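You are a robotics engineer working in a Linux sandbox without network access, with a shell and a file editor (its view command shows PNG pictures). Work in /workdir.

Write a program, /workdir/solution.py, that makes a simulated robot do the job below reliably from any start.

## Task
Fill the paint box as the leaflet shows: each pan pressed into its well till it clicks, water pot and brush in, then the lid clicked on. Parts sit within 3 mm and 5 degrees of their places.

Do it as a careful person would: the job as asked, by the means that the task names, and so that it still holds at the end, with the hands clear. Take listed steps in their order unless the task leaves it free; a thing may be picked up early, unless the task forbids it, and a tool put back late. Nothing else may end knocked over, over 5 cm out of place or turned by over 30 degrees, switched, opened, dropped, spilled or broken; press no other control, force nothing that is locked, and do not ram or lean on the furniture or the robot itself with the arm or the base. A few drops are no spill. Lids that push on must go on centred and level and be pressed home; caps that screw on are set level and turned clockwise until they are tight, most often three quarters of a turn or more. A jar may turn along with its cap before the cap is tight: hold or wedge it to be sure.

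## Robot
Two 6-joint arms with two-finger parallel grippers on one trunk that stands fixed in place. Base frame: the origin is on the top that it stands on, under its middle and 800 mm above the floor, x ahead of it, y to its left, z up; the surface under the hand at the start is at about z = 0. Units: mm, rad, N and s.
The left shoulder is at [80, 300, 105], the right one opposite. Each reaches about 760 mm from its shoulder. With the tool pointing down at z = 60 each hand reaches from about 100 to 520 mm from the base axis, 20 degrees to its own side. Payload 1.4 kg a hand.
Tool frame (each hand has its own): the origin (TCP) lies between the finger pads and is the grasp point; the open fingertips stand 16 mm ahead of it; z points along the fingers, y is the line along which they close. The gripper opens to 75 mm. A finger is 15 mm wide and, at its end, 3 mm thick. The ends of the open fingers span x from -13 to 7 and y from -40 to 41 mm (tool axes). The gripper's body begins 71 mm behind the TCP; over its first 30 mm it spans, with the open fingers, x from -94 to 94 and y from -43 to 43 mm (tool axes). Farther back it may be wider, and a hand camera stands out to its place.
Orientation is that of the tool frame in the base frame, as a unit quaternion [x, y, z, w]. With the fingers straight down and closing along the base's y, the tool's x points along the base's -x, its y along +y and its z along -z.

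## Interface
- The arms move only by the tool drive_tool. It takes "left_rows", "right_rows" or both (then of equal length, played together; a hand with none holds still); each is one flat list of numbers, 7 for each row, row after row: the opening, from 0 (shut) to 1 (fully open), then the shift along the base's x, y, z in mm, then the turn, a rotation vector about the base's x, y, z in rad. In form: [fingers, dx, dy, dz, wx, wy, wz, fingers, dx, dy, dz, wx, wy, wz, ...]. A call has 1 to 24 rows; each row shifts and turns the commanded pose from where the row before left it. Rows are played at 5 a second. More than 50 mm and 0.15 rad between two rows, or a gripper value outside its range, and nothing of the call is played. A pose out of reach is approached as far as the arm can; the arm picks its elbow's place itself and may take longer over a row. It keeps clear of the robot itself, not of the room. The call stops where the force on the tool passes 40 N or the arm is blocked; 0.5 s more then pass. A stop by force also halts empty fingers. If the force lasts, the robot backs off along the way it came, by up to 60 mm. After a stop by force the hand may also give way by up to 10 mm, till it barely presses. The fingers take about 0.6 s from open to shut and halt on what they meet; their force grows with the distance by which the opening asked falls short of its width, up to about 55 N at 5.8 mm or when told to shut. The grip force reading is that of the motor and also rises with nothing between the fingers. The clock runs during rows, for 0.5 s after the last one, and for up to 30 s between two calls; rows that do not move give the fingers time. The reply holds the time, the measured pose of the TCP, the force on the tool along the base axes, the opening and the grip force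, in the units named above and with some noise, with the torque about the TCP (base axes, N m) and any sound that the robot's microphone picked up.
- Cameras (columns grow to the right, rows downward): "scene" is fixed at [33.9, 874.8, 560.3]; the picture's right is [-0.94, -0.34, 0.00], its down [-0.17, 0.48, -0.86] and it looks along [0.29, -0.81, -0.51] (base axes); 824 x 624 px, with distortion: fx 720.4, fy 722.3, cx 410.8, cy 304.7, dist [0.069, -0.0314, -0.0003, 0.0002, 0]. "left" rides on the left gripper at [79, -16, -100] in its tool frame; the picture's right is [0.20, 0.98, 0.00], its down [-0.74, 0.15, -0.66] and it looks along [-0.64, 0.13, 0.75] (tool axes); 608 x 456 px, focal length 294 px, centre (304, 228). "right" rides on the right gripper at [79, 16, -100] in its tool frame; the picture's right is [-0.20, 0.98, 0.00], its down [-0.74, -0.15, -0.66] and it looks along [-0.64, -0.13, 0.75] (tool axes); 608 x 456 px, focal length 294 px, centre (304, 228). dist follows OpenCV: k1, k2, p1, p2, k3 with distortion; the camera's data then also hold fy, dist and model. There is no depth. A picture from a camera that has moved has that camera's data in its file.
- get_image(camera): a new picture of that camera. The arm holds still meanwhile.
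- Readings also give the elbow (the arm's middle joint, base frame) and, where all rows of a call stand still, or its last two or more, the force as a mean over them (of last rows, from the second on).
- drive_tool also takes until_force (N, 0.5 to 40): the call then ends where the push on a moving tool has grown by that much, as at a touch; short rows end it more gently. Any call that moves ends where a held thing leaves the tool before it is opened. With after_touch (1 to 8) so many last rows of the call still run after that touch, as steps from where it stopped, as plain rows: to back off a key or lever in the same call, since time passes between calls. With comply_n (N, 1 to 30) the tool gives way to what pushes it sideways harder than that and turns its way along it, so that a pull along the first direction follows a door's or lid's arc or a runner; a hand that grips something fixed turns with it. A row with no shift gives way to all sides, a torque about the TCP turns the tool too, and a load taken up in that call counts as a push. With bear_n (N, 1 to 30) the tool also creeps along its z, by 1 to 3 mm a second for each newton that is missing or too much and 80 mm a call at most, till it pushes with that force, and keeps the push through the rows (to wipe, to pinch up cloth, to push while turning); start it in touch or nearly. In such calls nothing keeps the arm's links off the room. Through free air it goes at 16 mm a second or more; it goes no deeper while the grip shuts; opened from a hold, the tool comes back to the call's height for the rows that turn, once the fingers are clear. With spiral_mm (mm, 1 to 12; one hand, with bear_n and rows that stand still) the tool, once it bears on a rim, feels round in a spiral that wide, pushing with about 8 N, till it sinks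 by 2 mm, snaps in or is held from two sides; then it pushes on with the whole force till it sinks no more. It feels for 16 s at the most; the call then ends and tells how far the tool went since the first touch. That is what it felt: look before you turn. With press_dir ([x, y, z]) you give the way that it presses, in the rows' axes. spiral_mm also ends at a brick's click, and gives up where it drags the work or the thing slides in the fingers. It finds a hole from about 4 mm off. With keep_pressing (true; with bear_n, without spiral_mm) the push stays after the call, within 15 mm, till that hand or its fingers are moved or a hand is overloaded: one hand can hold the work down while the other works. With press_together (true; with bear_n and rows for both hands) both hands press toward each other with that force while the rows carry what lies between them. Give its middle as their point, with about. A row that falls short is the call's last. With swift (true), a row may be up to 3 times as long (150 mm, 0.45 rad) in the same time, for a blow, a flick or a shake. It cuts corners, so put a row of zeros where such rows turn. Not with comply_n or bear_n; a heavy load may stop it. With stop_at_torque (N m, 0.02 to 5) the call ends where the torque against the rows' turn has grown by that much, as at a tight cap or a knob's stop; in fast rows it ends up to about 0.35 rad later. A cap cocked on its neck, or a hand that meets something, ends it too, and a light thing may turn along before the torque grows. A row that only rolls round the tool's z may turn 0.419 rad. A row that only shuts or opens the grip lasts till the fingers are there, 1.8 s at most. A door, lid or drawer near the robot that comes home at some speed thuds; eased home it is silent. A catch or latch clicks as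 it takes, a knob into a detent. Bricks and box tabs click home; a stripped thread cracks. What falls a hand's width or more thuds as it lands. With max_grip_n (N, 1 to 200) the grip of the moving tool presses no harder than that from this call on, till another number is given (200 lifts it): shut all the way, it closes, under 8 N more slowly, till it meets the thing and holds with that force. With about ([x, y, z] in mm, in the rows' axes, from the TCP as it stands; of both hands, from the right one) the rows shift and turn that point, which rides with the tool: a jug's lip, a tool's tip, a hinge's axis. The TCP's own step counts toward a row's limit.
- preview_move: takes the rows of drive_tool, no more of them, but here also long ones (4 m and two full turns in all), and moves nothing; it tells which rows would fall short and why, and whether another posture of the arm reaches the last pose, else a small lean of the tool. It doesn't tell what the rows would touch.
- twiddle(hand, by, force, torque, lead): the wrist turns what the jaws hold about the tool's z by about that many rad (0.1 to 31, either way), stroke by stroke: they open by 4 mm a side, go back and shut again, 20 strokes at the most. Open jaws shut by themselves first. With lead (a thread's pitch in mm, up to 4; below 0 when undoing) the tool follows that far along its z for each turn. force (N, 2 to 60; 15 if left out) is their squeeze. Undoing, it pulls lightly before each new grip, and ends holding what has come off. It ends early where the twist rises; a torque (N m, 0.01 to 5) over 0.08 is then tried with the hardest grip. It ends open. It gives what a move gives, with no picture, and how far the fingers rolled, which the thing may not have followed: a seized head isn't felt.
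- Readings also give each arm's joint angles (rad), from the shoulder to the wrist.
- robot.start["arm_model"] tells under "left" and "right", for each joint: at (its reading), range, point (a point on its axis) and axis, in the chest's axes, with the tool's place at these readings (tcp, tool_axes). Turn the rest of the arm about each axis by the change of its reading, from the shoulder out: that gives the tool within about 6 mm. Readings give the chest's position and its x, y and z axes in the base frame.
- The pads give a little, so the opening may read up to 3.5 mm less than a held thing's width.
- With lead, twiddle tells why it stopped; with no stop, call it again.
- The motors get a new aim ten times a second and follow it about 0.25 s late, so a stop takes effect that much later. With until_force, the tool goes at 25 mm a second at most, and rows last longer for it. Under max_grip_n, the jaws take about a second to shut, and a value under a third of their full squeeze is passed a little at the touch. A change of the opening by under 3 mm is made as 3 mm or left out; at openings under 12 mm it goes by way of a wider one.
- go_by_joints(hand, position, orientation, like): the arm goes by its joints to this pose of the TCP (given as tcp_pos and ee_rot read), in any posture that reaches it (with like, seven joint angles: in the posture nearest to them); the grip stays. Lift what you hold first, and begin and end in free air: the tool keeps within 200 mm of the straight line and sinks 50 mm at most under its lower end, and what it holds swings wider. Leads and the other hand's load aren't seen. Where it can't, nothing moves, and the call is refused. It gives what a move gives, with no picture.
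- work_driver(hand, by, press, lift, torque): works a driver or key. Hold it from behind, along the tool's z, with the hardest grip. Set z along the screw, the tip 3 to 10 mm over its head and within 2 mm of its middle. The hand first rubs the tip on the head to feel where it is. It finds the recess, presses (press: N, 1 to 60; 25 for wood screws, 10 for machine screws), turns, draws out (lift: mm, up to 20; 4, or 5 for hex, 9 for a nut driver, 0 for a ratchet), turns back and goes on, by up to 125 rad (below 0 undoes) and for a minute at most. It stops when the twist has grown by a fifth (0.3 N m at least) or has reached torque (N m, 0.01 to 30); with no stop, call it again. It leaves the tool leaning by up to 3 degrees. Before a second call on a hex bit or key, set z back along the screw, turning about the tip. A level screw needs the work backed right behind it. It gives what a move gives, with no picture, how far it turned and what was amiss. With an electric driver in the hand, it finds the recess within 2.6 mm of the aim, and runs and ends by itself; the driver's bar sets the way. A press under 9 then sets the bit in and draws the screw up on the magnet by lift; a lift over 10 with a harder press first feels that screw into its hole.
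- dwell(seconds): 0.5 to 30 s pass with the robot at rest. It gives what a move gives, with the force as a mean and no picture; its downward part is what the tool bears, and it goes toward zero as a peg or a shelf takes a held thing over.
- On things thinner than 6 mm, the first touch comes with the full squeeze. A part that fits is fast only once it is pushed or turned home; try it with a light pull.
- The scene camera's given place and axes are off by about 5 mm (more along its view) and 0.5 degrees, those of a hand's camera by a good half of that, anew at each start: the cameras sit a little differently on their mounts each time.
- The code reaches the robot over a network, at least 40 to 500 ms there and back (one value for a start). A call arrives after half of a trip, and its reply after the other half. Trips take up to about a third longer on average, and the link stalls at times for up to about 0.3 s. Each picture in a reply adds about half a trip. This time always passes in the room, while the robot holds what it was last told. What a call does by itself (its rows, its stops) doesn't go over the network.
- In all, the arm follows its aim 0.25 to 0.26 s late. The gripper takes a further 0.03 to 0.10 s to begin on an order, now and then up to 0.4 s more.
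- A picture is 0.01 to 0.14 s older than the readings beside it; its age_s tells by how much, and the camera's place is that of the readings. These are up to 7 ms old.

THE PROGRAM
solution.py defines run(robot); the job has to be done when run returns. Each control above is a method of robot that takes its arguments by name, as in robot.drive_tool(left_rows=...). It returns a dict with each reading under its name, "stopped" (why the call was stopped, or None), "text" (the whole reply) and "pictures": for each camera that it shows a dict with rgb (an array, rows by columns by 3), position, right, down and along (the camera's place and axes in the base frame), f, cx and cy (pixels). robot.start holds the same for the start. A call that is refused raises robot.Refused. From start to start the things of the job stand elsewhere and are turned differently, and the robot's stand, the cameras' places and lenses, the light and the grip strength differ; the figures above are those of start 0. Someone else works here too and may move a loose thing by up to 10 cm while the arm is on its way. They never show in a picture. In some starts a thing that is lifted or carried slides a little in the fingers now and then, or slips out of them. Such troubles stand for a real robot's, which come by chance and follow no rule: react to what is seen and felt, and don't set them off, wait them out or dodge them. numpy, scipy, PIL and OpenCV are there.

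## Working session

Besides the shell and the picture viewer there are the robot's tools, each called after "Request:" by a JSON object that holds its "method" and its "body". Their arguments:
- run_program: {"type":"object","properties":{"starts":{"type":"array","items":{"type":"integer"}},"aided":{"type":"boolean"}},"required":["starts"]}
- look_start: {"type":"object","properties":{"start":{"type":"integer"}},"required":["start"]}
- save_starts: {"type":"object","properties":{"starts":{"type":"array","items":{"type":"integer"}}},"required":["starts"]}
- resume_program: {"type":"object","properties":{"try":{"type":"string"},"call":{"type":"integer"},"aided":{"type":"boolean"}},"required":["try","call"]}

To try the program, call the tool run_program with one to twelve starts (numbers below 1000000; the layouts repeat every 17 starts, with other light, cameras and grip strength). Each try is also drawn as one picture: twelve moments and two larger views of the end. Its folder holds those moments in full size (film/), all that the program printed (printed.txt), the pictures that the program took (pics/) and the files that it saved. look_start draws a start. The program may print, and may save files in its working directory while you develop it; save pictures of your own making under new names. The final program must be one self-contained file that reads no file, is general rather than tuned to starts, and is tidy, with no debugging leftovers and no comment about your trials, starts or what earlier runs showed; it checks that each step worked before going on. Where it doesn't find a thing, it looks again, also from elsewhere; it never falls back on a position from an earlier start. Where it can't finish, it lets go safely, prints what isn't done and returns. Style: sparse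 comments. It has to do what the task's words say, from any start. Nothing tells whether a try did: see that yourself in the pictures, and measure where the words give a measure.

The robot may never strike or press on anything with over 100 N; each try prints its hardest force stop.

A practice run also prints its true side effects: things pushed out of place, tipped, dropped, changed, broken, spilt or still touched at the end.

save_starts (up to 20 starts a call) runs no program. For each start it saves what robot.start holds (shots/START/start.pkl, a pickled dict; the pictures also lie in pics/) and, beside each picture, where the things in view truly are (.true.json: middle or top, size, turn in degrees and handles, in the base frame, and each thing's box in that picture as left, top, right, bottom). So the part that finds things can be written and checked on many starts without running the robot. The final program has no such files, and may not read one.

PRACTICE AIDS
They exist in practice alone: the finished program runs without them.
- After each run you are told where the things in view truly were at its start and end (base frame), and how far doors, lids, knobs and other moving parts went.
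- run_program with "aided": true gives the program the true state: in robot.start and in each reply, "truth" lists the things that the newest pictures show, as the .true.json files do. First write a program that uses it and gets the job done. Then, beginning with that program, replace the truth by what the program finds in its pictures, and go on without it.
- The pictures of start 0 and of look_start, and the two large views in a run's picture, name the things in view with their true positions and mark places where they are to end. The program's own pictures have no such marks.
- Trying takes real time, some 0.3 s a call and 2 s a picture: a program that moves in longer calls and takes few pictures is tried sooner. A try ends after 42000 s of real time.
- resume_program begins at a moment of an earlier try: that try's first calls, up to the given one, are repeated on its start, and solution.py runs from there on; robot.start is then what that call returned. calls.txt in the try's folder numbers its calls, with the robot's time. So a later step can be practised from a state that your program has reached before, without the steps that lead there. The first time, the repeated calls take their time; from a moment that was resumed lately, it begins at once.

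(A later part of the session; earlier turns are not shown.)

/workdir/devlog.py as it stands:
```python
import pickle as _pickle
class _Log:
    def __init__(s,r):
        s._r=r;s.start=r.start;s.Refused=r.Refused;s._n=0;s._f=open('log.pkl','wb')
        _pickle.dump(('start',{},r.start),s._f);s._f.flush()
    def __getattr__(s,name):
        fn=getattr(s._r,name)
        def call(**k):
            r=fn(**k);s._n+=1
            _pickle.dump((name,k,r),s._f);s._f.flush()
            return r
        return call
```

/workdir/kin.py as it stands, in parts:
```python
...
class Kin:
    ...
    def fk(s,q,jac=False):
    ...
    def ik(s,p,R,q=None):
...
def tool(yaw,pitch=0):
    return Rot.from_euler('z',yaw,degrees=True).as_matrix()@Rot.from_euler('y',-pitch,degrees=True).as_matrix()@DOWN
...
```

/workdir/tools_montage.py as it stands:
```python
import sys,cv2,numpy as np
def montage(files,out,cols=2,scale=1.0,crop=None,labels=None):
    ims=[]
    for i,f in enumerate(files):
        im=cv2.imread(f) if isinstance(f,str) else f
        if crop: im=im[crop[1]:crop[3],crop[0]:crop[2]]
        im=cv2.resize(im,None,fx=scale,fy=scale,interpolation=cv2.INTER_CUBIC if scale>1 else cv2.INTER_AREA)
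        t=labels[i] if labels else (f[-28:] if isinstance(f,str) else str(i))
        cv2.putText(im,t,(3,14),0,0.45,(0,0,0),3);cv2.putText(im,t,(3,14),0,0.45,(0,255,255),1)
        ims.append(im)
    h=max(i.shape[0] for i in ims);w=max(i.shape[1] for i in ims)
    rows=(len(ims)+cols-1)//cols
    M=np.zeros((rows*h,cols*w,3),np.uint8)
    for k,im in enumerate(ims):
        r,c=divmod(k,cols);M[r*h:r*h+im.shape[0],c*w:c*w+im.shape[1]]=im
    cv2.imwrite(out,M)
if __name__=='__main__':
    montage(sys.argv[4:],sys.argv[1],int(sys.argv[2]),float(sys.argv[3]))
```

View /workdir/tmp/m.png

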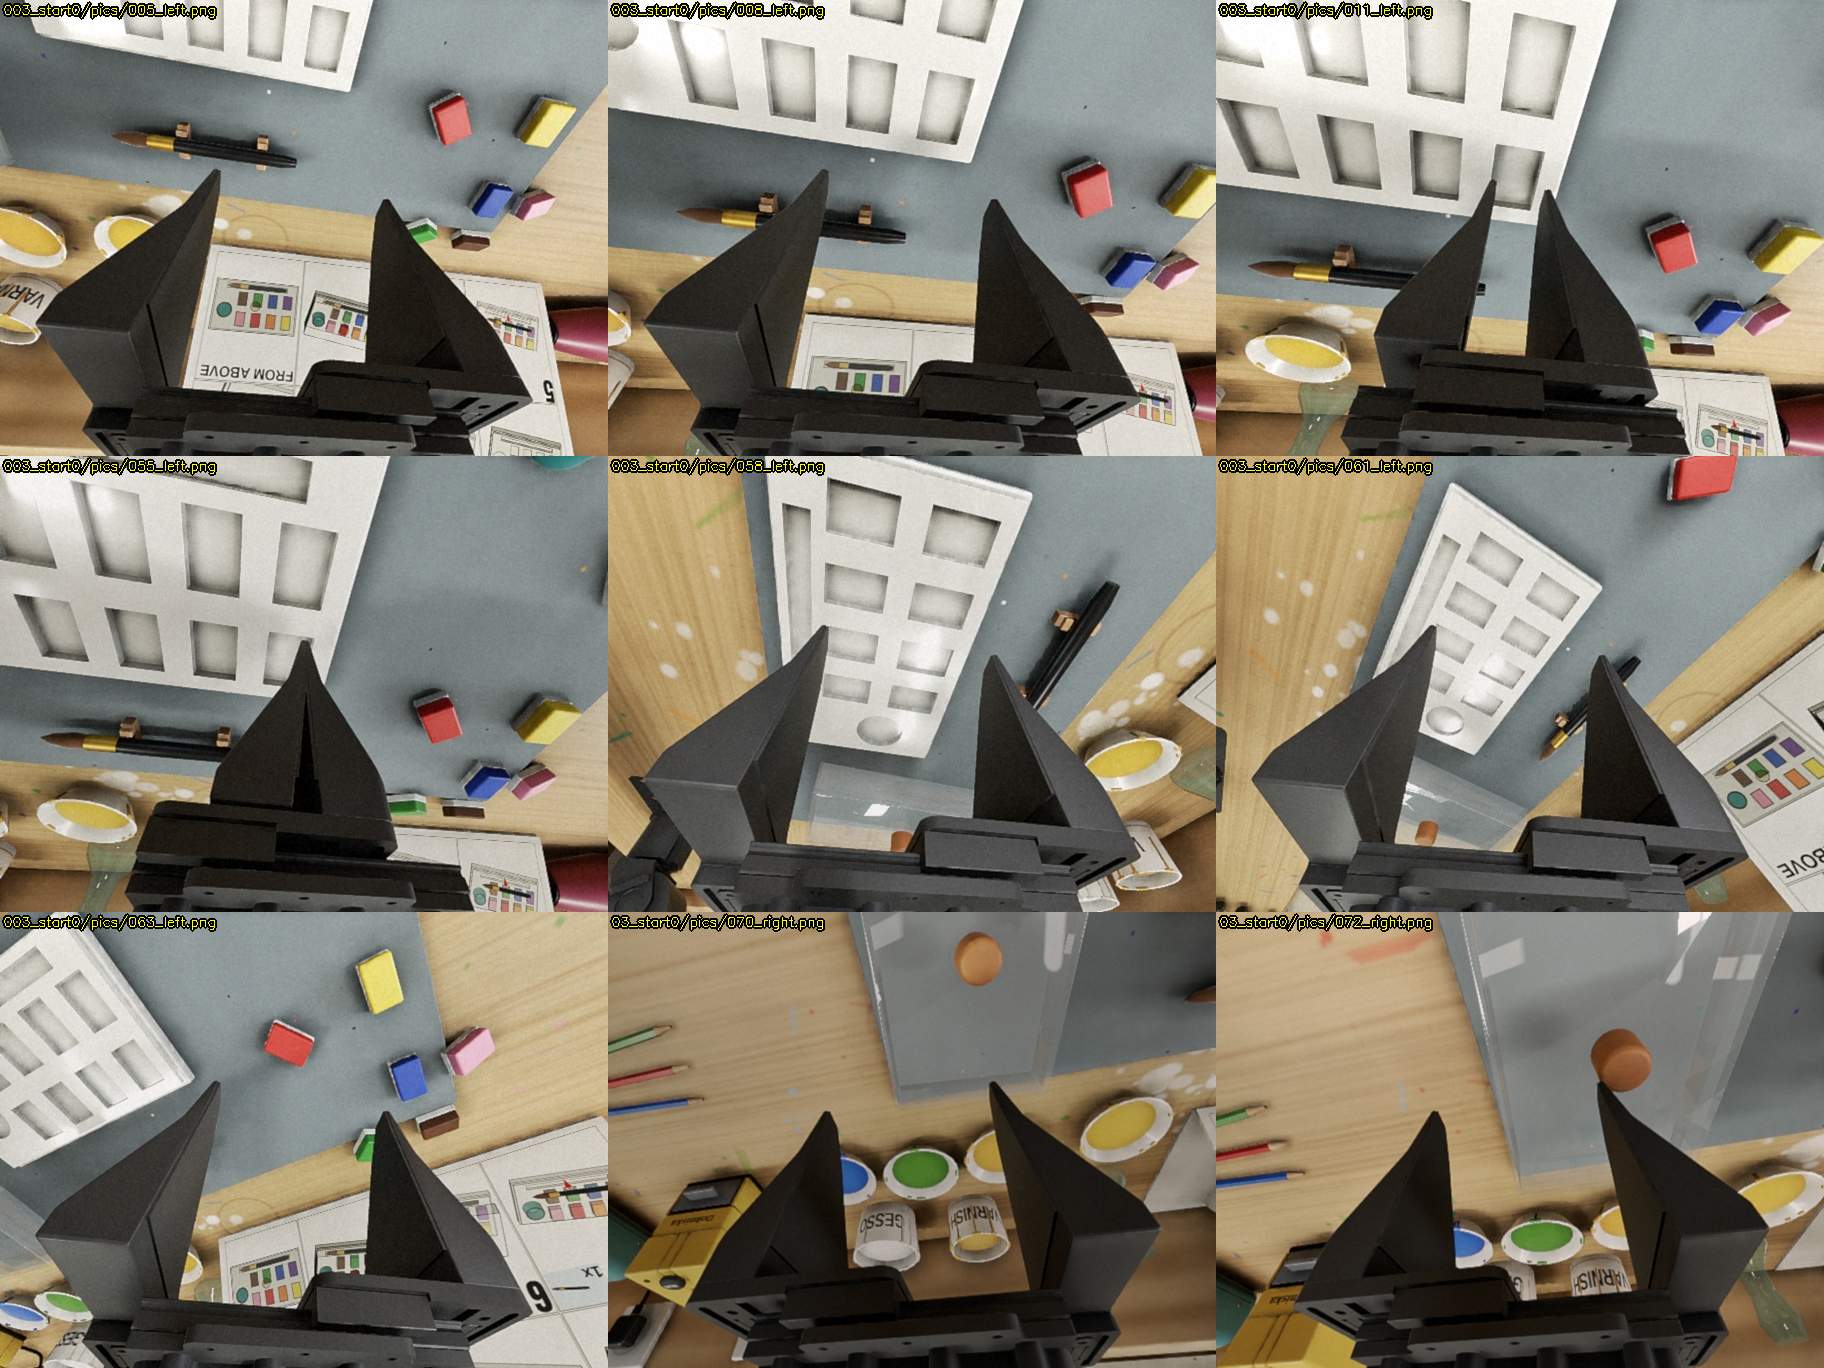

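```bash
cd /workdir; R=runs/003_start0; ls $R/film; python3 - <<'E'
import cv2,sys
from tools_montage import montage
R='runs/003_start0/pics/'
a=cv2.imread(R+'009_scene.png')[180:440,200:460]
b=cv2.imread(R+'059_scene.png')[160:420,290:550]
c=cv2.imread(R+'067_scene.png')[200:460,200:460]
d=cv2.imread(R+'055_left.png')[160:420,348:608]
montage([a,b,c,d],'tmp/m.png',2,2.6)
E
```

```text
00_0s.png
01_6s.png
02_6s.png
03_16s.png
04_21s.png
05_27s.png
06_32s.png
07_37s.png
08_43s.png
09_49s.png
10_50s.png
11_53s.png
```

View /workdir/tmp/m.png

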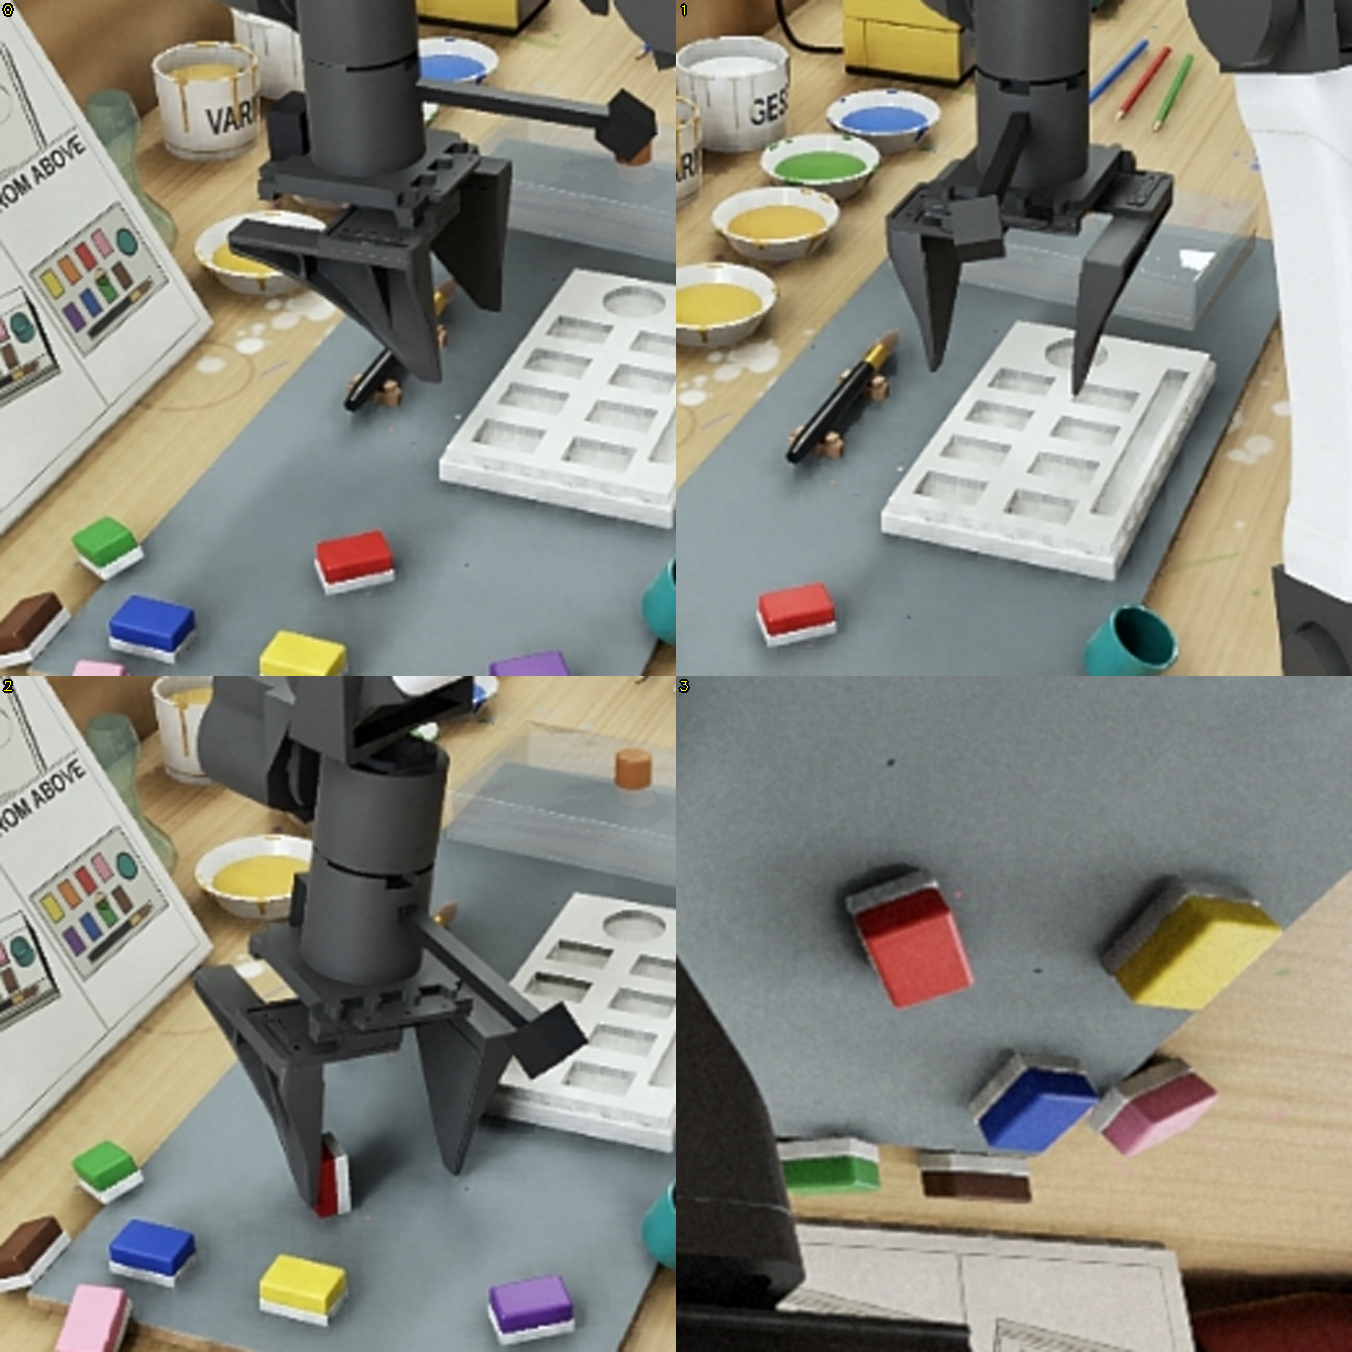

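```bash
cd /workdir; cat > rd.py <<'E'
import pickle,glob
def load(run):
    if isinstance(run,int): run=glob.glob(f'/workdir/runs/{run:03d}_*')[0]
    L=[]
    with open(run+'/log.pkl','rb') as f:
        while True:
            try:L.append(pickle.load(f))
            except EOFError:break
    return L
E
python3 - <<'E'
from rd import load
from kin import *
np.set_printoptions(precision=2,suppress=True,linewidth=200)
L=load(3);st=L[0][2]
K=Kin(st['arm_model']['left'],np.array(st['chest position']))
print(K.pt,K.p0)
for i,(n,k,r) in enumerate(L):
    if 'left_tcp_pos' in r and (i<30 or i>46):
        q=np.array(r['left_joint angles'])[K.k]
        p,R,J,_=K.fk(q,True)
        tau=(J[:3].T@r['left_force'])/1000+J[3:].T@r['left_wrist_torque']
        print(i,p-r['left_tcp_pos'],np.degrees(Rot.from_matrix(R@Rot.from_quat(r['left_ee_rot']).as_matrix().T).as_rotvec()),(q*1000).astype(int),tau)
print(L[2][2].keys())
E
```

```text
[[ 60.1 300.1  64. ]
 [ 80.1 299.9 104.9]
 [192.3 298.7 343.9]
 [444.3 296.1 354.1]
 [482.9 295.7 279.6]
 [443.  295.8 244.8]] [397.5 294.2 114.3]
0 [ 0.1   0.34 -0.63] [-0.04  0.03 -0.12] [  10  440 1332 1382 1560   14] [ 0.16  0.32  0.34  0.07 -0.06  0.03]
1 [ 0.1  -0.    0.11] [-0.05 -0.02 -0.07] [ 342  450 1150 1518 1559  325] [ 0.08  0.71  2.22  1.73  0.08 -0.22]
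2 [-0.14  0.08  0.21] [-0.04  0.03 -0.01] [ 342  450 1150 1522 1562  332] [ 0.04  0.98  2.42  1.79  0.08 -0.22]
3 [0.11 0.06 0.53] [-0.08 -0.08 -0.01] [ 342  450 1148 1522 1562  332] [-0.08  0.68  2.2   1.77  0.11 -0.19]
4 [ 0.16  0.27 -0.57] [ 0.11  0.03 -0.07] [ 471  482 1117 1525 1566  456] [ 0.07  1.31  2.79  1.97  0.15 -0.27]
6 [-0.21  0.36 -0.15] [-0.07 -0.01 -0.05] [ 515  457 1436 1295 1564  504] [-0.22 -0.24 -2.3  -2.02 -0.02  0.08]
9 [0.17 0.13 0.04] [ 0.01  0.04 -0.  ] [ 511  328 1719 1103 1564  511] [-0.21 -0.49 -2.19 -1.6  -0.03  0.22]
11 [0.05 0.04 0.03] [ 0.07  0.06 -0.01] [ 511  326 1721 1101 1564  511] [ 0.34  0.06 -0.94 -0.87 -0.25  0.16]
12 [ 0.05 -0.06  0.03] [ 0.07  0.06 -0.01] [ 511  326 1721 1101 1564  511] [ 0.37 -0.   -0.91 -0.83 -0.26  0.14]
13 [0.12 0.04 0.03] [ 0.07  0.06 -0.01] [ 510  326 1721 1101 1564  510] [ 0.21  0.18 -0.55 -0.62 -0.21  0.15]
14 [ 0.12 -0.06  0.03] [ 0.07  0.06 -0.01] [ 510  326 1721 1101 1564  510] [ 0.13  0.3  -0.06 -0.26 -0.11  0.1 ]
15 [ 0.32 -0.16  0.03] [-0.04  0.06 -0.  ] [ 510  326 1721 1101 1564  510] [ 0.47  0.54  0.47  0.06 -0.24  0.1 ]
16 [ 0.26 -0.14  0.03] [-0.04  0.06 -0.  ] [ 508  326 1721 1101 1564  510] [ 0.59  0.66  1.38  0.74 -0.28  0.09]
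17 [ 0.16 -0.14 -0.07] [ 0.07  0.06 -0.01] [ 508  326 1721 1101 1564  510] [ 0.36  0.57  1.02  0.52 -0.21  0.06]
18 [-0.14 -0.04 -0.27] [ 0.07  0.06 -0.01] [ 508  326 1721 1101 1564  510] [ 0.16  0.5   0.35 -0.04 -0.14  0.1 ]
19 [-0.14  0.06 -0.37] [ 0.07  0.06 -0.01] [ 508  326 1721 1101 1564  510] [ 0.11  0.32 -0.16 -0.39 -0.07  0.04]
20 [ 0.02  0.02 -0.12] [ 0.02 -0.04 -0.01] [ 508  325 1721 1100 1564  510] [ 0.33 -0.42 -1.28 -0.81 -0.26  0.17]
21 [ 0.01  0.24 -0.18] [ 0.04  0.01 -0.01] [ 508  325 1721 1101 1564  510] [ 0.11 -0.09 -1.1  -0.92 -0.15  0.15]
22 [-0.25 -0.   -0.23] [ 0.07  0.06 -0.01] [ 510  325 1723 1100 1564  510] [-0.27 -0.32 -2.03 -1.57  0.    0.15]
23 [-0.11  0.01 -0.33] [ 0.07  0.06 -0.01] [ 508  325 1723 1100 1564  510] [-0.05 -0.57 -2.41 -1.76 -0.12  0.24]
24 [-0.02 -0.13  0.14] [ 0.02 -0.04 -0.01] [ 508  323 1723 1100 1564  510] [ 0.05 -0.42 -2.07 -1.58 -0.16  0.23]
25 [0.3  0.31 0.38] [-0.01 -0.1  -0.01] [ 506  319 1726 1100 1564  508] [-0.14 -0.49 -2.26 -1.69 -0.12  0.25]
26 [ 0.2  -0.13  0.29] [-0.01 -0.1  -0.01] [ 506  319 1728 1098 1564  508] [ 0.29 -0.64 -2.49 -1.76 -0.34  0.31]
27 [ 0.07  0.1  -0.64] [-0.02  0.1   0.05] [ 501  318 1735 1096 1564  504] [ 0.21 -0.49 -2.18 -1.59 -0.29  0.28]
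28 [-0.39 -0.08 -0.4 ] [ 0.04  0.   -0.12] [ 501  314 1737 1096 1564  501] [ 0.24 -0.45 -2.45 -1.87 -0.27  0.27]
29 [-0.39 -0.08 -0.4 ] [ 0.04  0.   -0.12] [ 501  314 1737 1096 1564  501] [ 0.63 -0.38 -1.65 -1.21 -0.4   0.23]
47 [ 0.3  -0.05 -0.29] [ 0.12 -0.07 -0.06] [ 536  257 1805 1080 1566  529] [-0.65 -0.84 -2.43 -1.52  0.19  0.05]
49 [ 0.18 -0.04  0.04] [ 0.03 -0.02  0.04] [ 820  312 1597 1222 1560 -716] [-0.49  0.6   2.27  1.64  0.11  0.29]
52 [ 0.23  0.15 -0.03] [-0.01 -0.13  0.02] [ 726  347 1382 1517 1583 -476] [ 0.04  0.79  2.33  1.51 -0.22  0.09]
54 [-0.37 -0.08 -0.16] [ 0.03  0.09 -0.09] [ 232  382 1346 1522 1590 -398] [-0.07  0.72  2.3   1.61 -0.07  0.08]
56 [0.44 0.   0.17] [-0.07 -0.07  0.02] [ 375  197 1995  845 1714 -271] [-1.3  -5.56 -4.44  0.99  0.89 -0.55]
60 [ 0.19  0.07 -0.09] [-0.01 -0.1  -0.09] [ 377  197 1997  843 1717 -271] [-0.98 -5.82 -4.9   0.73  0.75 -0.54]
62 [ 0.19  0.07 -0.09] [ 0.02  0.01 -0.08] [ 377  197 1997  843 1717 -271] [-0.9  -5.62 -4.48  0.97  0.63 -0.51]
dict_keys(['stopped', 'text', 'time', 'left_tcp_pos', 'left_ee_rot', 'left_force', 'left_mean force', 'left_wrist_torque', 'left_finger_gap', 'left_finger_force', 'left_joint angles', 'left_elbow', 'right_tcp_pos', 'right_ee_rot', 'right_force', 'right_mean force', 'right_wrist_torque', 'right_finger_gap', 'right_finger_force', 'right_joint angles', 'right_elbow', "left joints allow a turn about the tool's z of", 'chest position', 'chest axes', 'truth', 'pictures'])
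```

```bash
cd /workdir; sed '/^if __name__/,$d' kin.py > kin_only.py; cat > exp2.py <<'E'
def run(robot):
    robot=_Log(robot);st=robot.start
    rs=np.random.RandomState(1);notes=[]
    b=[t for t in st['truth'] if 'brush' in t['name']][0]['centre'];box=np.array([b[0]-125,b[1],28.])
    for h,sg in(('left',1),('right',-1)):
        K=Kin(st['arm_model'][h],np.array(st['chest position']))
        p0=np.array([380,sg*280,130.]);R0=tool(0)
        r=robot.go_by_joints(hand=h,position=list(p0),orientation=list(Rot.from_matrix(R0).as_quat()))
        print(r['text'][:600])
        q0,_=K.ik(p0,R0);notes.append((robot._n,h,q0))
        def go(q1,still=0,step=.09):
            nonlocal q0
            n=int(max(1,np.ceil(np.abs(q1-q0).max()/step)));rows=[]
            pa,Ra=K.fk(q0)
            for i in range(n):
                pb,Rb=K.fk(q0+(q1-q0)*(i+1)/n)
                rows+=[1,*(pb-pa),*Rot.from_matrix(Rb@Ra.T).as_rotvec()];pa,Ra=pb,Rb
            rows+=[1,0,0,0,0,0,0]*still
            r=robot.drive_tool(**{h+'_rows':[float(x) for x in rows]})
            if r['stopped'] or 'out of reach' in r['text']:print('!!',r['text'])
            q0=q1;notes.append((robot._n,h,q1))
        k=0
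        while k<22:
            yaw=-sg*rs.uniform(-15,100);pit=rs.uniform(-8,25)
            R=tool(yaw,pit)
            p=box+[rs.uniform(-30,30),rs.uniform(-30,30)+sg*10,rs.uniform(70,130)]-R[:,0]*[1,1,0]*rs.uniform(-10,40)
            q,e=K.ik(p,R,q0)
            if e>.5 or (np.minimum(q-K.rng[:,0],K.rng[:,1]-q)<.08).any() or np.abs(q-q0).max()>1.7:continue
            k+=1
            go(q,step=.07);robot.get_image(camera=h)
            if k%3==0:
                for j in range(5):
                    go(q+rs.uniform(-1,1,6)*[.02,.03,.03,.05,.03,.03],still=j%2*3)
                    if j in(1,3):robot.get_image(camera=h)
        q,e=K.ik(np.array([300,sg*200,130.]),tool(-sg*30),q0);go(q,step=.07)
        q,e=K.ik(p0,R0,q0);go(q,step=.07)
    _pickle.dump(notes,open('notes.pkl','wb'))
E
cat devlog.py kin_only.py exp2.py > solution.py
```

```text
(no output)
```

Request:
{"method": "run_program", "body": {"starts": [2,7], "aided": true}}

```text
start 2: the program ran to its end; ended at 230 s after 192 calls; force stops 0; side effects: none; picture: runs/004_start2/film.png
truly, at the start (base frame, mm): little water pot middle [238.0, 165.0, 23.0], turned 74.0 degrees; short mop brush middle [360.0, 0.0, 23.0], turned 57.0 degrees; yellow paint pan middle [319.0, 262.0, 17.0], turned -32.0 degrees; orange paint pan middle [213.0, 285.0, 17.0], turned -25.0 degrees; red paint pan middle [331.0, 198.0, 17.0], turned 28.0 degrees; pink paint pan middle [417.0, 355.0, 8.0], turned 91.0 degrees; purple paint pan middle [224.0, 227.0, 17.0], turned 82.0 degrees; blue paint pan middle [294.0, 373.0, 8.0], turned -53.0 degrees; green paint pan middle [365.0, 287.0, 17.0], turned 2.0 degrees; brown paint pan middle [422.0, 242.0, 15.0], turned 84.0 degrees; paint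 box lid middle [276.0, -283.0, 37.0], turned 166.0 degrees; paint dish middle [510.0, -295.0, 11.0], turned 90.0 degrees; paint dish middle [500.0, -200.0, 11.0], turned 90.0 degrees; paint dish middle [500.0, -390.0, 11.0], turned 90.0 degrees; paint box leaflet middle [566.0, 198.0, 133.0], turned -88.0 degrees; gesso tub middle [610.0, -360.0, 30.0], turned -90.0 degrees
truly, at the end (base frame, mm): little water pot middle [238.0, 165.0, 23.0], turned 74.0 degrees; short mop brush middle [360.0, 0.0, 23.0], turned 57.0 degrees; yellow paint pan middle [319.0, 262.0, 17.0], turned -32.0 degrees; orange paint pan middle [213.0, 285.0, 17.0], turned -25.0 degrees; red paint pan middle [331.0, 198.0, 17.0], turned 28.0 degrees; pink paint pan middle [417.0, 355.0, 8.0], turned 91.0 degrees; purple paint pan middle [224.0, 227.0, 17.0], turned 82.0 degrees; blue paint pan middle [294.0, 373.0, 8.0], turned -53.0 degrees; green paint pan middle [365.0, 287.0, 17.0], turned 2.0 degrees; brown paint pan middle [422.0, 242.0, 15.0], turned 84.0 degrees; paint box lid middle [276.0, -283.0, 37.0], turned 166.0 degrees; paint dish middle [510.0, -295.0, 11.0], turned 90.0 degrees; paint dish middle [500.0, -200.0, 11.0], turned 90.0 degrees; paint box leaflet middle [566.0, 198.0, 133.0], turned -88.0 degrees; paint dish middle [500.0, -390.0, 11.0], turned 90.0 degrees; dish of linseed oil middle [490.0, -80.0, 11.0], turned 90.0 degrees
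truly, parts that move: hair dryer switch turns from -12 (shut) to 12 (open) degrees: -12 at the start, -12 to -12 on the way, -12 at the end
time: 0.9
left_tcp_pos: [385.3, 280.0, 127.1]
left_ee_rot: [0.005, 1.0, -0.003, 0.001]
left_force: [7.3, -0.8, 2.6]
left_wrist_torque: [-0.03, -0.08, -0.07]
left_finger_gap: 74.9
left_finger_force: 0.1
left_joint angles: [0.052, 0.379, 0.0, 1.363, 1.396, 1.564, 0.04]
left_elbow: [177.9, 293.8, 349.9]
right_tcp_pos: [398.3, -294.8, 121.8]
right_ee_rot: [0.002, 1.0, 0.004, -0.01]
right_force: [0.7, 0.2, -0.5]
right_wrist_torque: [0.02, -0.03, -0.01]
right_finger_gap: 74.9
right_finger_force: 0.2
right_joint angles: [0.009, 0.454, 0.0, 1.283, 1.426, 1.562, 0.012]
right_elbow: [196.0, -299.0, 342.
time: 113.3
left_tcp_pos: [377.9, 281.3, 131.4]
left_ee_rot: [0.005, 1.0, 0.0, 0.004]
left_force: [-8.2, -1.0, -2.9]
left_wrist_torque: [0.03, -0.05, -0.03]
left_finger_gap: 74.9
left_finger_force: 0.1
left_joint angles: [0.052, 0.342, 0.0, 1.396, 1.395, 1.571, 0.042]
left_elbow: [168.1, 294.2, 354.1]
right_tcp_pos: [381.2, -281.0, 127.3]
right_ee_rot: [-0.003, 1.0, 0.004, -0.009]
right_force: [6.4, -0.5, 2.5]
right_wrist_torque: [0.0, -0.01, 0.06]
right_finger_gap: 74.9
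right_finger_force: 0.0
right_joint angles: [0.049, 0.382, 0.0, 1.363, 1.415, 1.562, 0.042]
right_elbow: [178.0, -294.1, 349

start 7: the program ran to its end; ended at 258 s after 192 calls; force stops 0; side effects: none; picture: runs/004_start7/film.png
truly, at the start (base frame, mm): little water pot middle [219.0, 105.0, 23.0], turned 89.0 degrees; short mop brush middle [410.0, -50.0, 23.0], turned 59.0 degrees; yellow paint pan middle [471.0, 265.0, 8.0], turned -120.0 degrees; orange paint pan middle [274.0, 112.0, 17.0], turned 140.0 degrees; red paint pan middle [386.0, 159.0, 17.0], turned -114.0 degrees; pink paint pan middle [326.0, 104.0, 17.0], turned 36.0 degrees; purple paint pan middle [209.0, 207.0, 17.0], turned 33.0 degrees; blue paint pan middle [374.0, 214.0, 17.0], turned 1.0 degrees; green paint pan middle [348.0, 317.0, 8.0], turned -29.0 degrees; brown paint pan middle [420.0, 103.0, 17.0], turned -90.0 degrees; paint box lid middle [369.0, -307.0, 37.0], turned -28.0 degrees; paint dish middle [550.0, -250.0, 11.0], turned 90.0 degrees; paint dish middle [560.0, -345.0, 11.0], turned 90.0 degrees; paint dish middle [550.0, -440.0, 11.0], turned 90.0 degrees; dish of linseed oil middle [540.0, -130.0, 11.0], turned 90.0 degrees; paint box leaflet middle [608.0, 150.0, 133.0], turned -89.0 degrees
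truly, at the end (base frame, mm): little water pot middle [219.0, 105.0, 23.0], turned 89.0 degrees; short mop brush middle [410.0, -50.0, 23.0], turned 59.0 degrees; yellow paint pan middle [471.0, 265.0, 8.0], turned -120.0 degrees; orange paint pan middle [274.0, 112.0, 17.0], turned 140.0 degrees; red paint pan middle [386.0, 159.0, 17.0], turned -114.0 degrees; pink paint pan middle [326.0, 104.0, 17.0], turned 36.0 degrees; purple paint pan middle [209.0, 207.0, 17.0], turned 33.0 degrees; blue paint pan middle [374.0, 214.0, 17.0], turned 1.0 degrees; green paint pan middle [348.0, 317.0, 8.0], turned -29.0 degrees; brown paint pan middle [420.0, 103.0, 17.0], turned -90.0 degrees; paint box lid middle [369.0, -307.0, 37.0], turned -28.0 degrees; paint dish middle [550.0, -250.0, 11.0], turned 90.0 degrees; paint dish middle [560.0, -345.0, 11.0], turned 90.0 degrees; dish of linseed oil middle [540.0, -130.0, 11.0], turned 90.0 degrees; paint box leaflet middle [608.0, 150.0, 133.0], turned -89.0 degrees; paint box board middle [335.0, -50.0, 11.0], turned -90.0 degrees
truly, parts that move: hair dryer switch turns from -12 (shut) to 12 (open) degrees: -12 at the start, -12 to -12 on the way, -12 at the end
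time: 0.9
left_tcp_pos: [386.6, 279.3, 126.4]
left_ee_rot: [0.006, 1.0, -0.004, 0.0]
left_force: [6.0, 0.0, 2.5]
left_wrist_torque: [-0.03, -0.09, -0.09]
left_finger_gap: 74.9
left_finger_force: 0.0
left_joint angles: [0.052, 0.386, 0.0, 1.36, 1.396, 1.562, 0.042]
left_elbow: [178.9, 294.1, 350.0]
right_tcp_pos: [397.2, -294.3, 122.4]
right_ee_rot: [0.003, 1.0, 0.006, -0.011]
right_force: [0.1, 0.3, -0.7]
right_wrist_torque: [0.04, 0.03, -0.01]
right_finger_gap: 74.9
right_finger_force: 0.0
right_joint angles: [0.009, 0.45, 0.0, 1.285, 1.428, 1.559, 0.014]
right_elbow: [195.1, -299.2, 343.0]
c
time: 137.1
left_tcp_pos: [376.1, 281.9, 130.0]
left_ee_rot: [0.006, 1.0, 0.003, 0.004]
left_force: [-7.5, 1.0, -3.9]
left_wrist_torque: [0.05, -0.06, -0.08]
left_finger_gap: 74.9
left_finger_force: 0.0
left_joint angles: [0.056, 0.335, 0.0, 1.41, 1.388, 1.578, 0.044]
left_elbow: [167.2, 294.0, 354.0]
right_tcp_pos: [381.1, -280.7, 127.4]
right_ee_rot: [-0.007, 1.0, 0.005, -0.008]
right_force: [6.3, -0.1, 2.9]
right_wrist_torque: [0.04, -0.01, 0.08]
right_finger_gap: 74.9
right_finger_force: 0.1
right_joint angles: [0.051, 0.379, 0.0, 1.365, 1.412, 1.56, 0.037]
right_elbow: [178.0, -294.0, 350
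```

```bash
cd /workdir; python3 -c "import matplotlib; print(matplotlib.__version__)"; python3 - <<'E'
from rd import load
from kin import *
np.set_printoptions(precision=1,suppress=True,linewidth=200)
for run in ['runs/004_start2','runs/004_start7']:
  L=load(run);st=L[0][2];N=pickle.load(open(run+'/notes.pkl','rb'))
  for hh in ['left','right']:
    K=Kin(st['arm_model'][hh],np.array(st['chest position']))
    E=[];T=[];D=[];Q=[];qp=None
    for i,h,qc in N:
        if h!=hh: continue
        r=L[i][2]
        p=np.array(r[h+'_tcp_pos']);R=Rot.from_quat(r[h+'_ee_rot']).as_matrix()
        q=np.array(r[h+'_joint angles'])[K.k]
        _,_,J,_=K.fk(q,True)
        tau=(J[:3].T@r[h+'_force'])/1000+J[3:].T@r[h+'_wrist_torque']
        if qp is not None: E.append(q-qc);T.append(tau);D.append(q-qp);Q.append(q)
        qp=q
    E=np.array(E)*1000;T=np.array(T);D=np.array(D)*1000;Q=np.array(Q)
    print(run,hh)
    for j in range(6):
        A=np.c_[E[:,j]/1000,np.ones(len(E))];c=np.linalg.lstsq(A,T[:,j],rcond=None)[0]
        up=D[:,j]>60;dn=D[:,j]<-60;su=(D[:,j]>4)&(D[:,j]<40);sd=(D[:,j]<-4)&(D[:,j]>-40)
        f=lambda m:'%6.1f±%4.1f(%2d)'%(E[m,j].mean(),E[m,j].std(),m.sum()) if m.any() else '-'
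        print(j,'kp %.1f off %.2f res %.2f'%(c[0],c[1],(A@c-T[:,j]).std()),'big up',f(up),'big dn',f(dn),'small up',f(su),'small dn',f(sd))
E
```

```text
runs/004_start2 left
0 kp 46.0 off 0.03 res 0.23 big up   -5.3± 2.4( 9) big dn    4.3± 2.5(10) small up   -5.2± 1.5(13) small dn    5.0± 1.9(15)
1 kp -21.3 off 0.22 res 0.69 big up  -17.7± 3.6( 9) big dn   19.3± 1.1( 7) small up  -13.9± 2.2( 7) small dn   20.6± 3.0( 8)
2 kp 130.3 off -0.11 res 0.70 big up  -14.9± 2.5( 8) big dn   16.8± 3.5( 9) small up  -10.6± 4.0(14) small dn   13.1± 3.1(15)
3 kp -24.5 off 0.12 res 1.22 big up  -13.8± 6.1(11) big dn   19.5± 5.0(10) small up   -8.6± 5.4(13) small dn   15.0± 4.3(10)
4 kp 4.8 off -0.00 res 0.15 big up  -15.1± 5.6( 9) big dn   14.5± 4.4(10) small up   -8.2± 6.1(14) small dn    9.0± 3.6(10)
5 kp 3.7 off -0.02 res 0.14 big up  -19.2± 5.7(13) big dn   21.7± 3.3(10) small up   -8.3± 4.1(13) small dn   10.4± 2.3(13)
runs/004_start2 right
0 kp 41.3 off 0.00 res 0.24 big up   -5.4± 1.0( 7) big dn    5.3± 2.6( 8) small up   -6.2± 2.4(18) small dn    5.5± 2.6(12)
1 kp -12.9 off 0.08 res 0.62 big up  -18.5± 3.8( 8) big dn   19.5± 2.3(10) small up  -16.4± 3.0( 6) small dn   19.5± 3.3( 9)
2 kp 119.2 off -0.38 res 0.71 big up  -11.3± 2.9(12) big dn   19.3± 4.8(11) small up   -8.9± 3.7(13) small dn   18.4± 1.8( 4)
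3 kp -46.6 off -0.19 res 1.06 big up  -14.0± 5.9(10) big dn   17.1± 5.4( 9) small up  -11.8± 2.8(12) small dn   10.0± 4.7(15)
4 kp 1.0 off 0.02 res 0.16 big up  -13.3± 4.1( 9) big dn   15.3± 5.1( 7) small up  -12.6± 3.5(11) small dn   10.0± 2.8(16)
5 kp 3.4 off -0.00 res 0.13 big up  -20.5± 3.8(13) big dn   20.8± 4.3(11) small up  -10.9± 4.4( 7) small dn    8.1± 6.9(12)
runs/004_start7 left
0 kp 42.5 off -0.01 res 0.25 big up   -6.7± 2.6( 4) big dn    4.1± 2.4( 4) small up   -5.0± 3.7(10) small dn    6.3± 2.2(19)
1 kp -21.7 off 0.35 res 0.88 big up  -19.5± 3.0( 6) big dn   21.8± 4.3( 7) small up  -11.7± 2.9( 5) small dn   22.2± 6.1(10)
2 kp 83.8 off 0.36 res 1.75 big up  -12.7± 4.4(10) big dn   15.6± 8.4( 8) small up  -13.5±10.2(12) small dn    1.0±12.4(14)
3 kp 25.2 off -0.19 res 1.64 big up   -8.8± 2.8( 6) big dn   19.6± 2.8( 7) small up   -3.7± 7.1(13) small dn   16.9±10.5(17)
4 kp 2.7 off -0.03 res 0.15 big up  -16.4± 4.7(11) big dn   15.0± 2.4( 9) small up  -13.0± 3.5(14) small dn   10.5± 3.2(13)
5 kp 2.2 off 0.01 res 0.17 big up  -22.8± 4.2(13) big dn   23.3± 3.1(11) small up  -10.3± 7.3(10) small dn    8.2± 4.9(16)
runs/004_start7 right
0 kp 30.6 off -0.04 res 0.23 big up   -7.5± 2.4( 6) big dn    6.9± 2.2( 6) small up   -5.6± 4.0(19) small dn    5.2± 3.3(15)
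1 kp -16.1 off 0.06 res 0.63 big up  -16.2± 2.3( 9) big dn   20.9± 3.7(10) small up  -15.2± 3.8( 9) small dn   16.9± 3.7( 9)
2 kp 99.1 off -0.00 res 0.90 big up  -17.0± 4.3( 9) big dn   18.3± 3.2( 7) small up  -12.5± 8.5(16) small dn   13.8± 7.3(10)
3 kp -34.5 off -0.08 res 1.09 big up  -14.6± 6.9(11) big dn   19.3± 6.2( 9) small up   -9.0± 4.0( 9) small dn   10.5± 3.8(14)
4 kp 4.7 off 0.02 res 0.16 big up  -15.6± 2.1( 7) big dn   15.0± 5.6( 8) small up  -10.5± 4.7(11) small dn   10.9± 3.6(17)
5 kp 3.8 off -0.00 res 0.12 big up  -24.4± 4.5(11) big dn   24.2± 3.8(11) small up  -10.0± 9.1(10) small dn    8.5± 9.6(13)Traceback (most recent call last):
  File "<string>", line 1, in <module>
    import matplotlib; print(matplotlib.__version__)
    ^^^^^^^^^^^^^^^^^
ModuleNotFoundError: No module named 'matplotlib'
```

```bash
cd /workdir; R=runs/004_start2/pics; F=$(ls $R/*_left.png | sed -n '2p;3p;4p;8p;9p;13p;14p;18p;19p;23p;24p;28p'); python3 tools_montage.py tmp/m.png 4 0.75 $F
```

```text
(no output)
```

View /workdir/tmp/m.png

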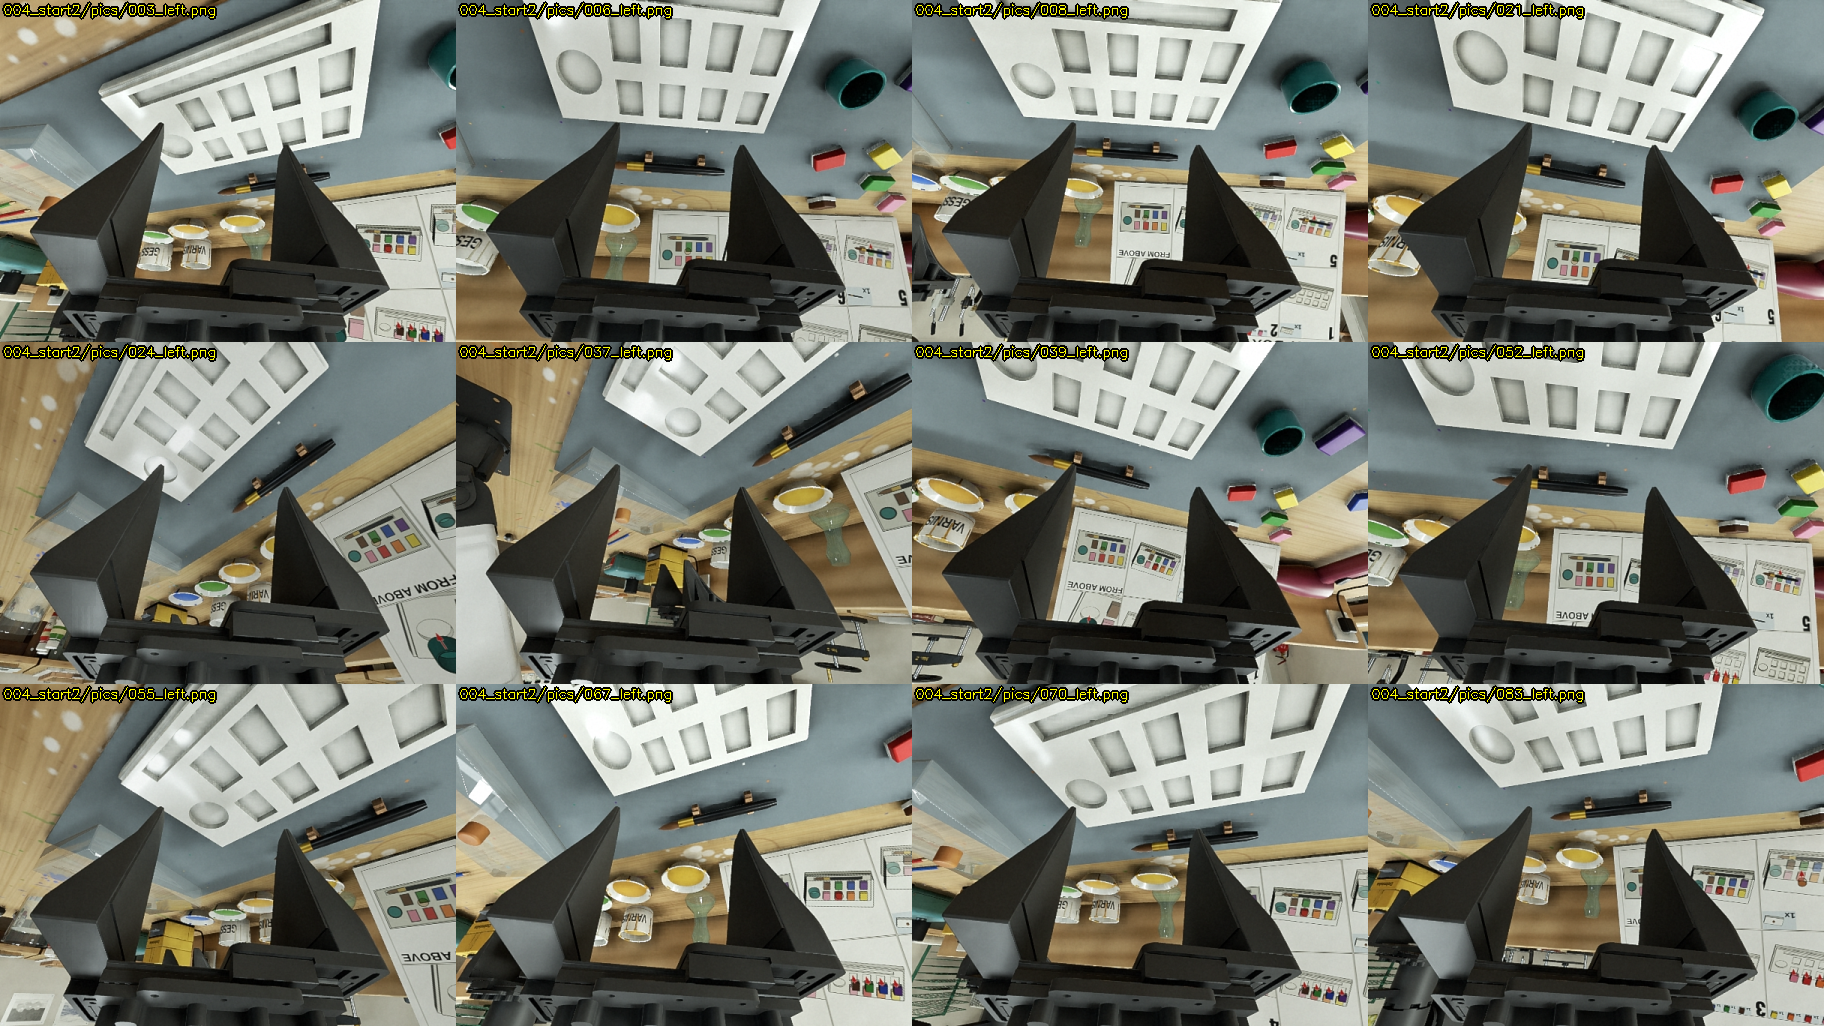

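```bash
cd /workdir; cat > geo.py <<'E'
import numpy as np,cv2
from scipy.spatial.transform import Rotation as Rot
class Cam:
    def __init__(s,p=None):
        if p is None:return
        s.rgb=p['rgb'];s.p=np.array(p['position'],float)
        s.R=Rot.from_matrix(np.array([p['right'],p['down'],p['along']],float).T).as_matrix()
        s.f=p['f'];s.fy=p.get('fy',p['f']);s.c=np.array([p['cx'],p['cy']]);s.k=p.get('dist')
    def proj(s,P):
        X=(np.asarray(P,float)-s.p)@s.R;xy=X[...,:2]/X[...,2:]
        if s.k is not None:
            r2=(xy**2).sum(-1,keepdims=True);xy=xy*(1+s.k[0]*r2+s.k[1]*r2*r2)
        return xy*[s.f,s.fy]+s.c
    def ray(s,uv):
        xy=(np.asarray(uv,float)-s.c)/[s.f,s.fy]
        if s.k is not None:
            d=xy.copy()
            for i in range(6):
                r2=(xy**2).sum(-1,keepdims=True);xy=d/(1+s.k[0]*r2+s.k[1]*r2*r2)
        return np.concatenate([xy,np.ones_like(xy[...,:1])],-1)@s.R.T
    def hit(s,uv,z):
        d=s.ray(uv);return s.p+d*((z-s.p[2])/d[...,2:])
    def ortho(s,x0,x1,y0,y1,z,sc=4):
        Y,X=np.meshgrid(np.arange(y1,y0,-1/sc),np.arange(x1,x0,-1/sc))
        uv=s.proj(np.stack([X,Y,np.full_like(X,z)],-1)).astype(np.float32)
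        return cv2.remap(np.ascontiguousarray(s.rgb[...,::-1]),uv[...,0],uv[...,1],cv2.INTER_CUBIC)
E
python3 - <<'E'
from rd import load
from geo import *
from tools_montage import montage
import pickle
L=load('runs/004_start2')
C=[Cam(r['pictures']['left']) for n,k,r in L[1:] if 'left' in r.get('pictures',{})]
st=pickle.load(open('shots/8/start.pkl','rb'));s8=Cam(st['pictures']['scene'])
montage([C[0].ortho(150,320,-125,125,28,3.5),C[2].ortho(150,320,-125,125,28,3.5),s8.ortho(200,370,-275,-25,28,3.5),cv2.resize(C[0].rgb[:260,100:540,::-1],None,fx=2,fy=2,interpolation=cv2.INTER_CUBIC)],'tmp/m.png',2,1)
E
```

```text
(no output)
```

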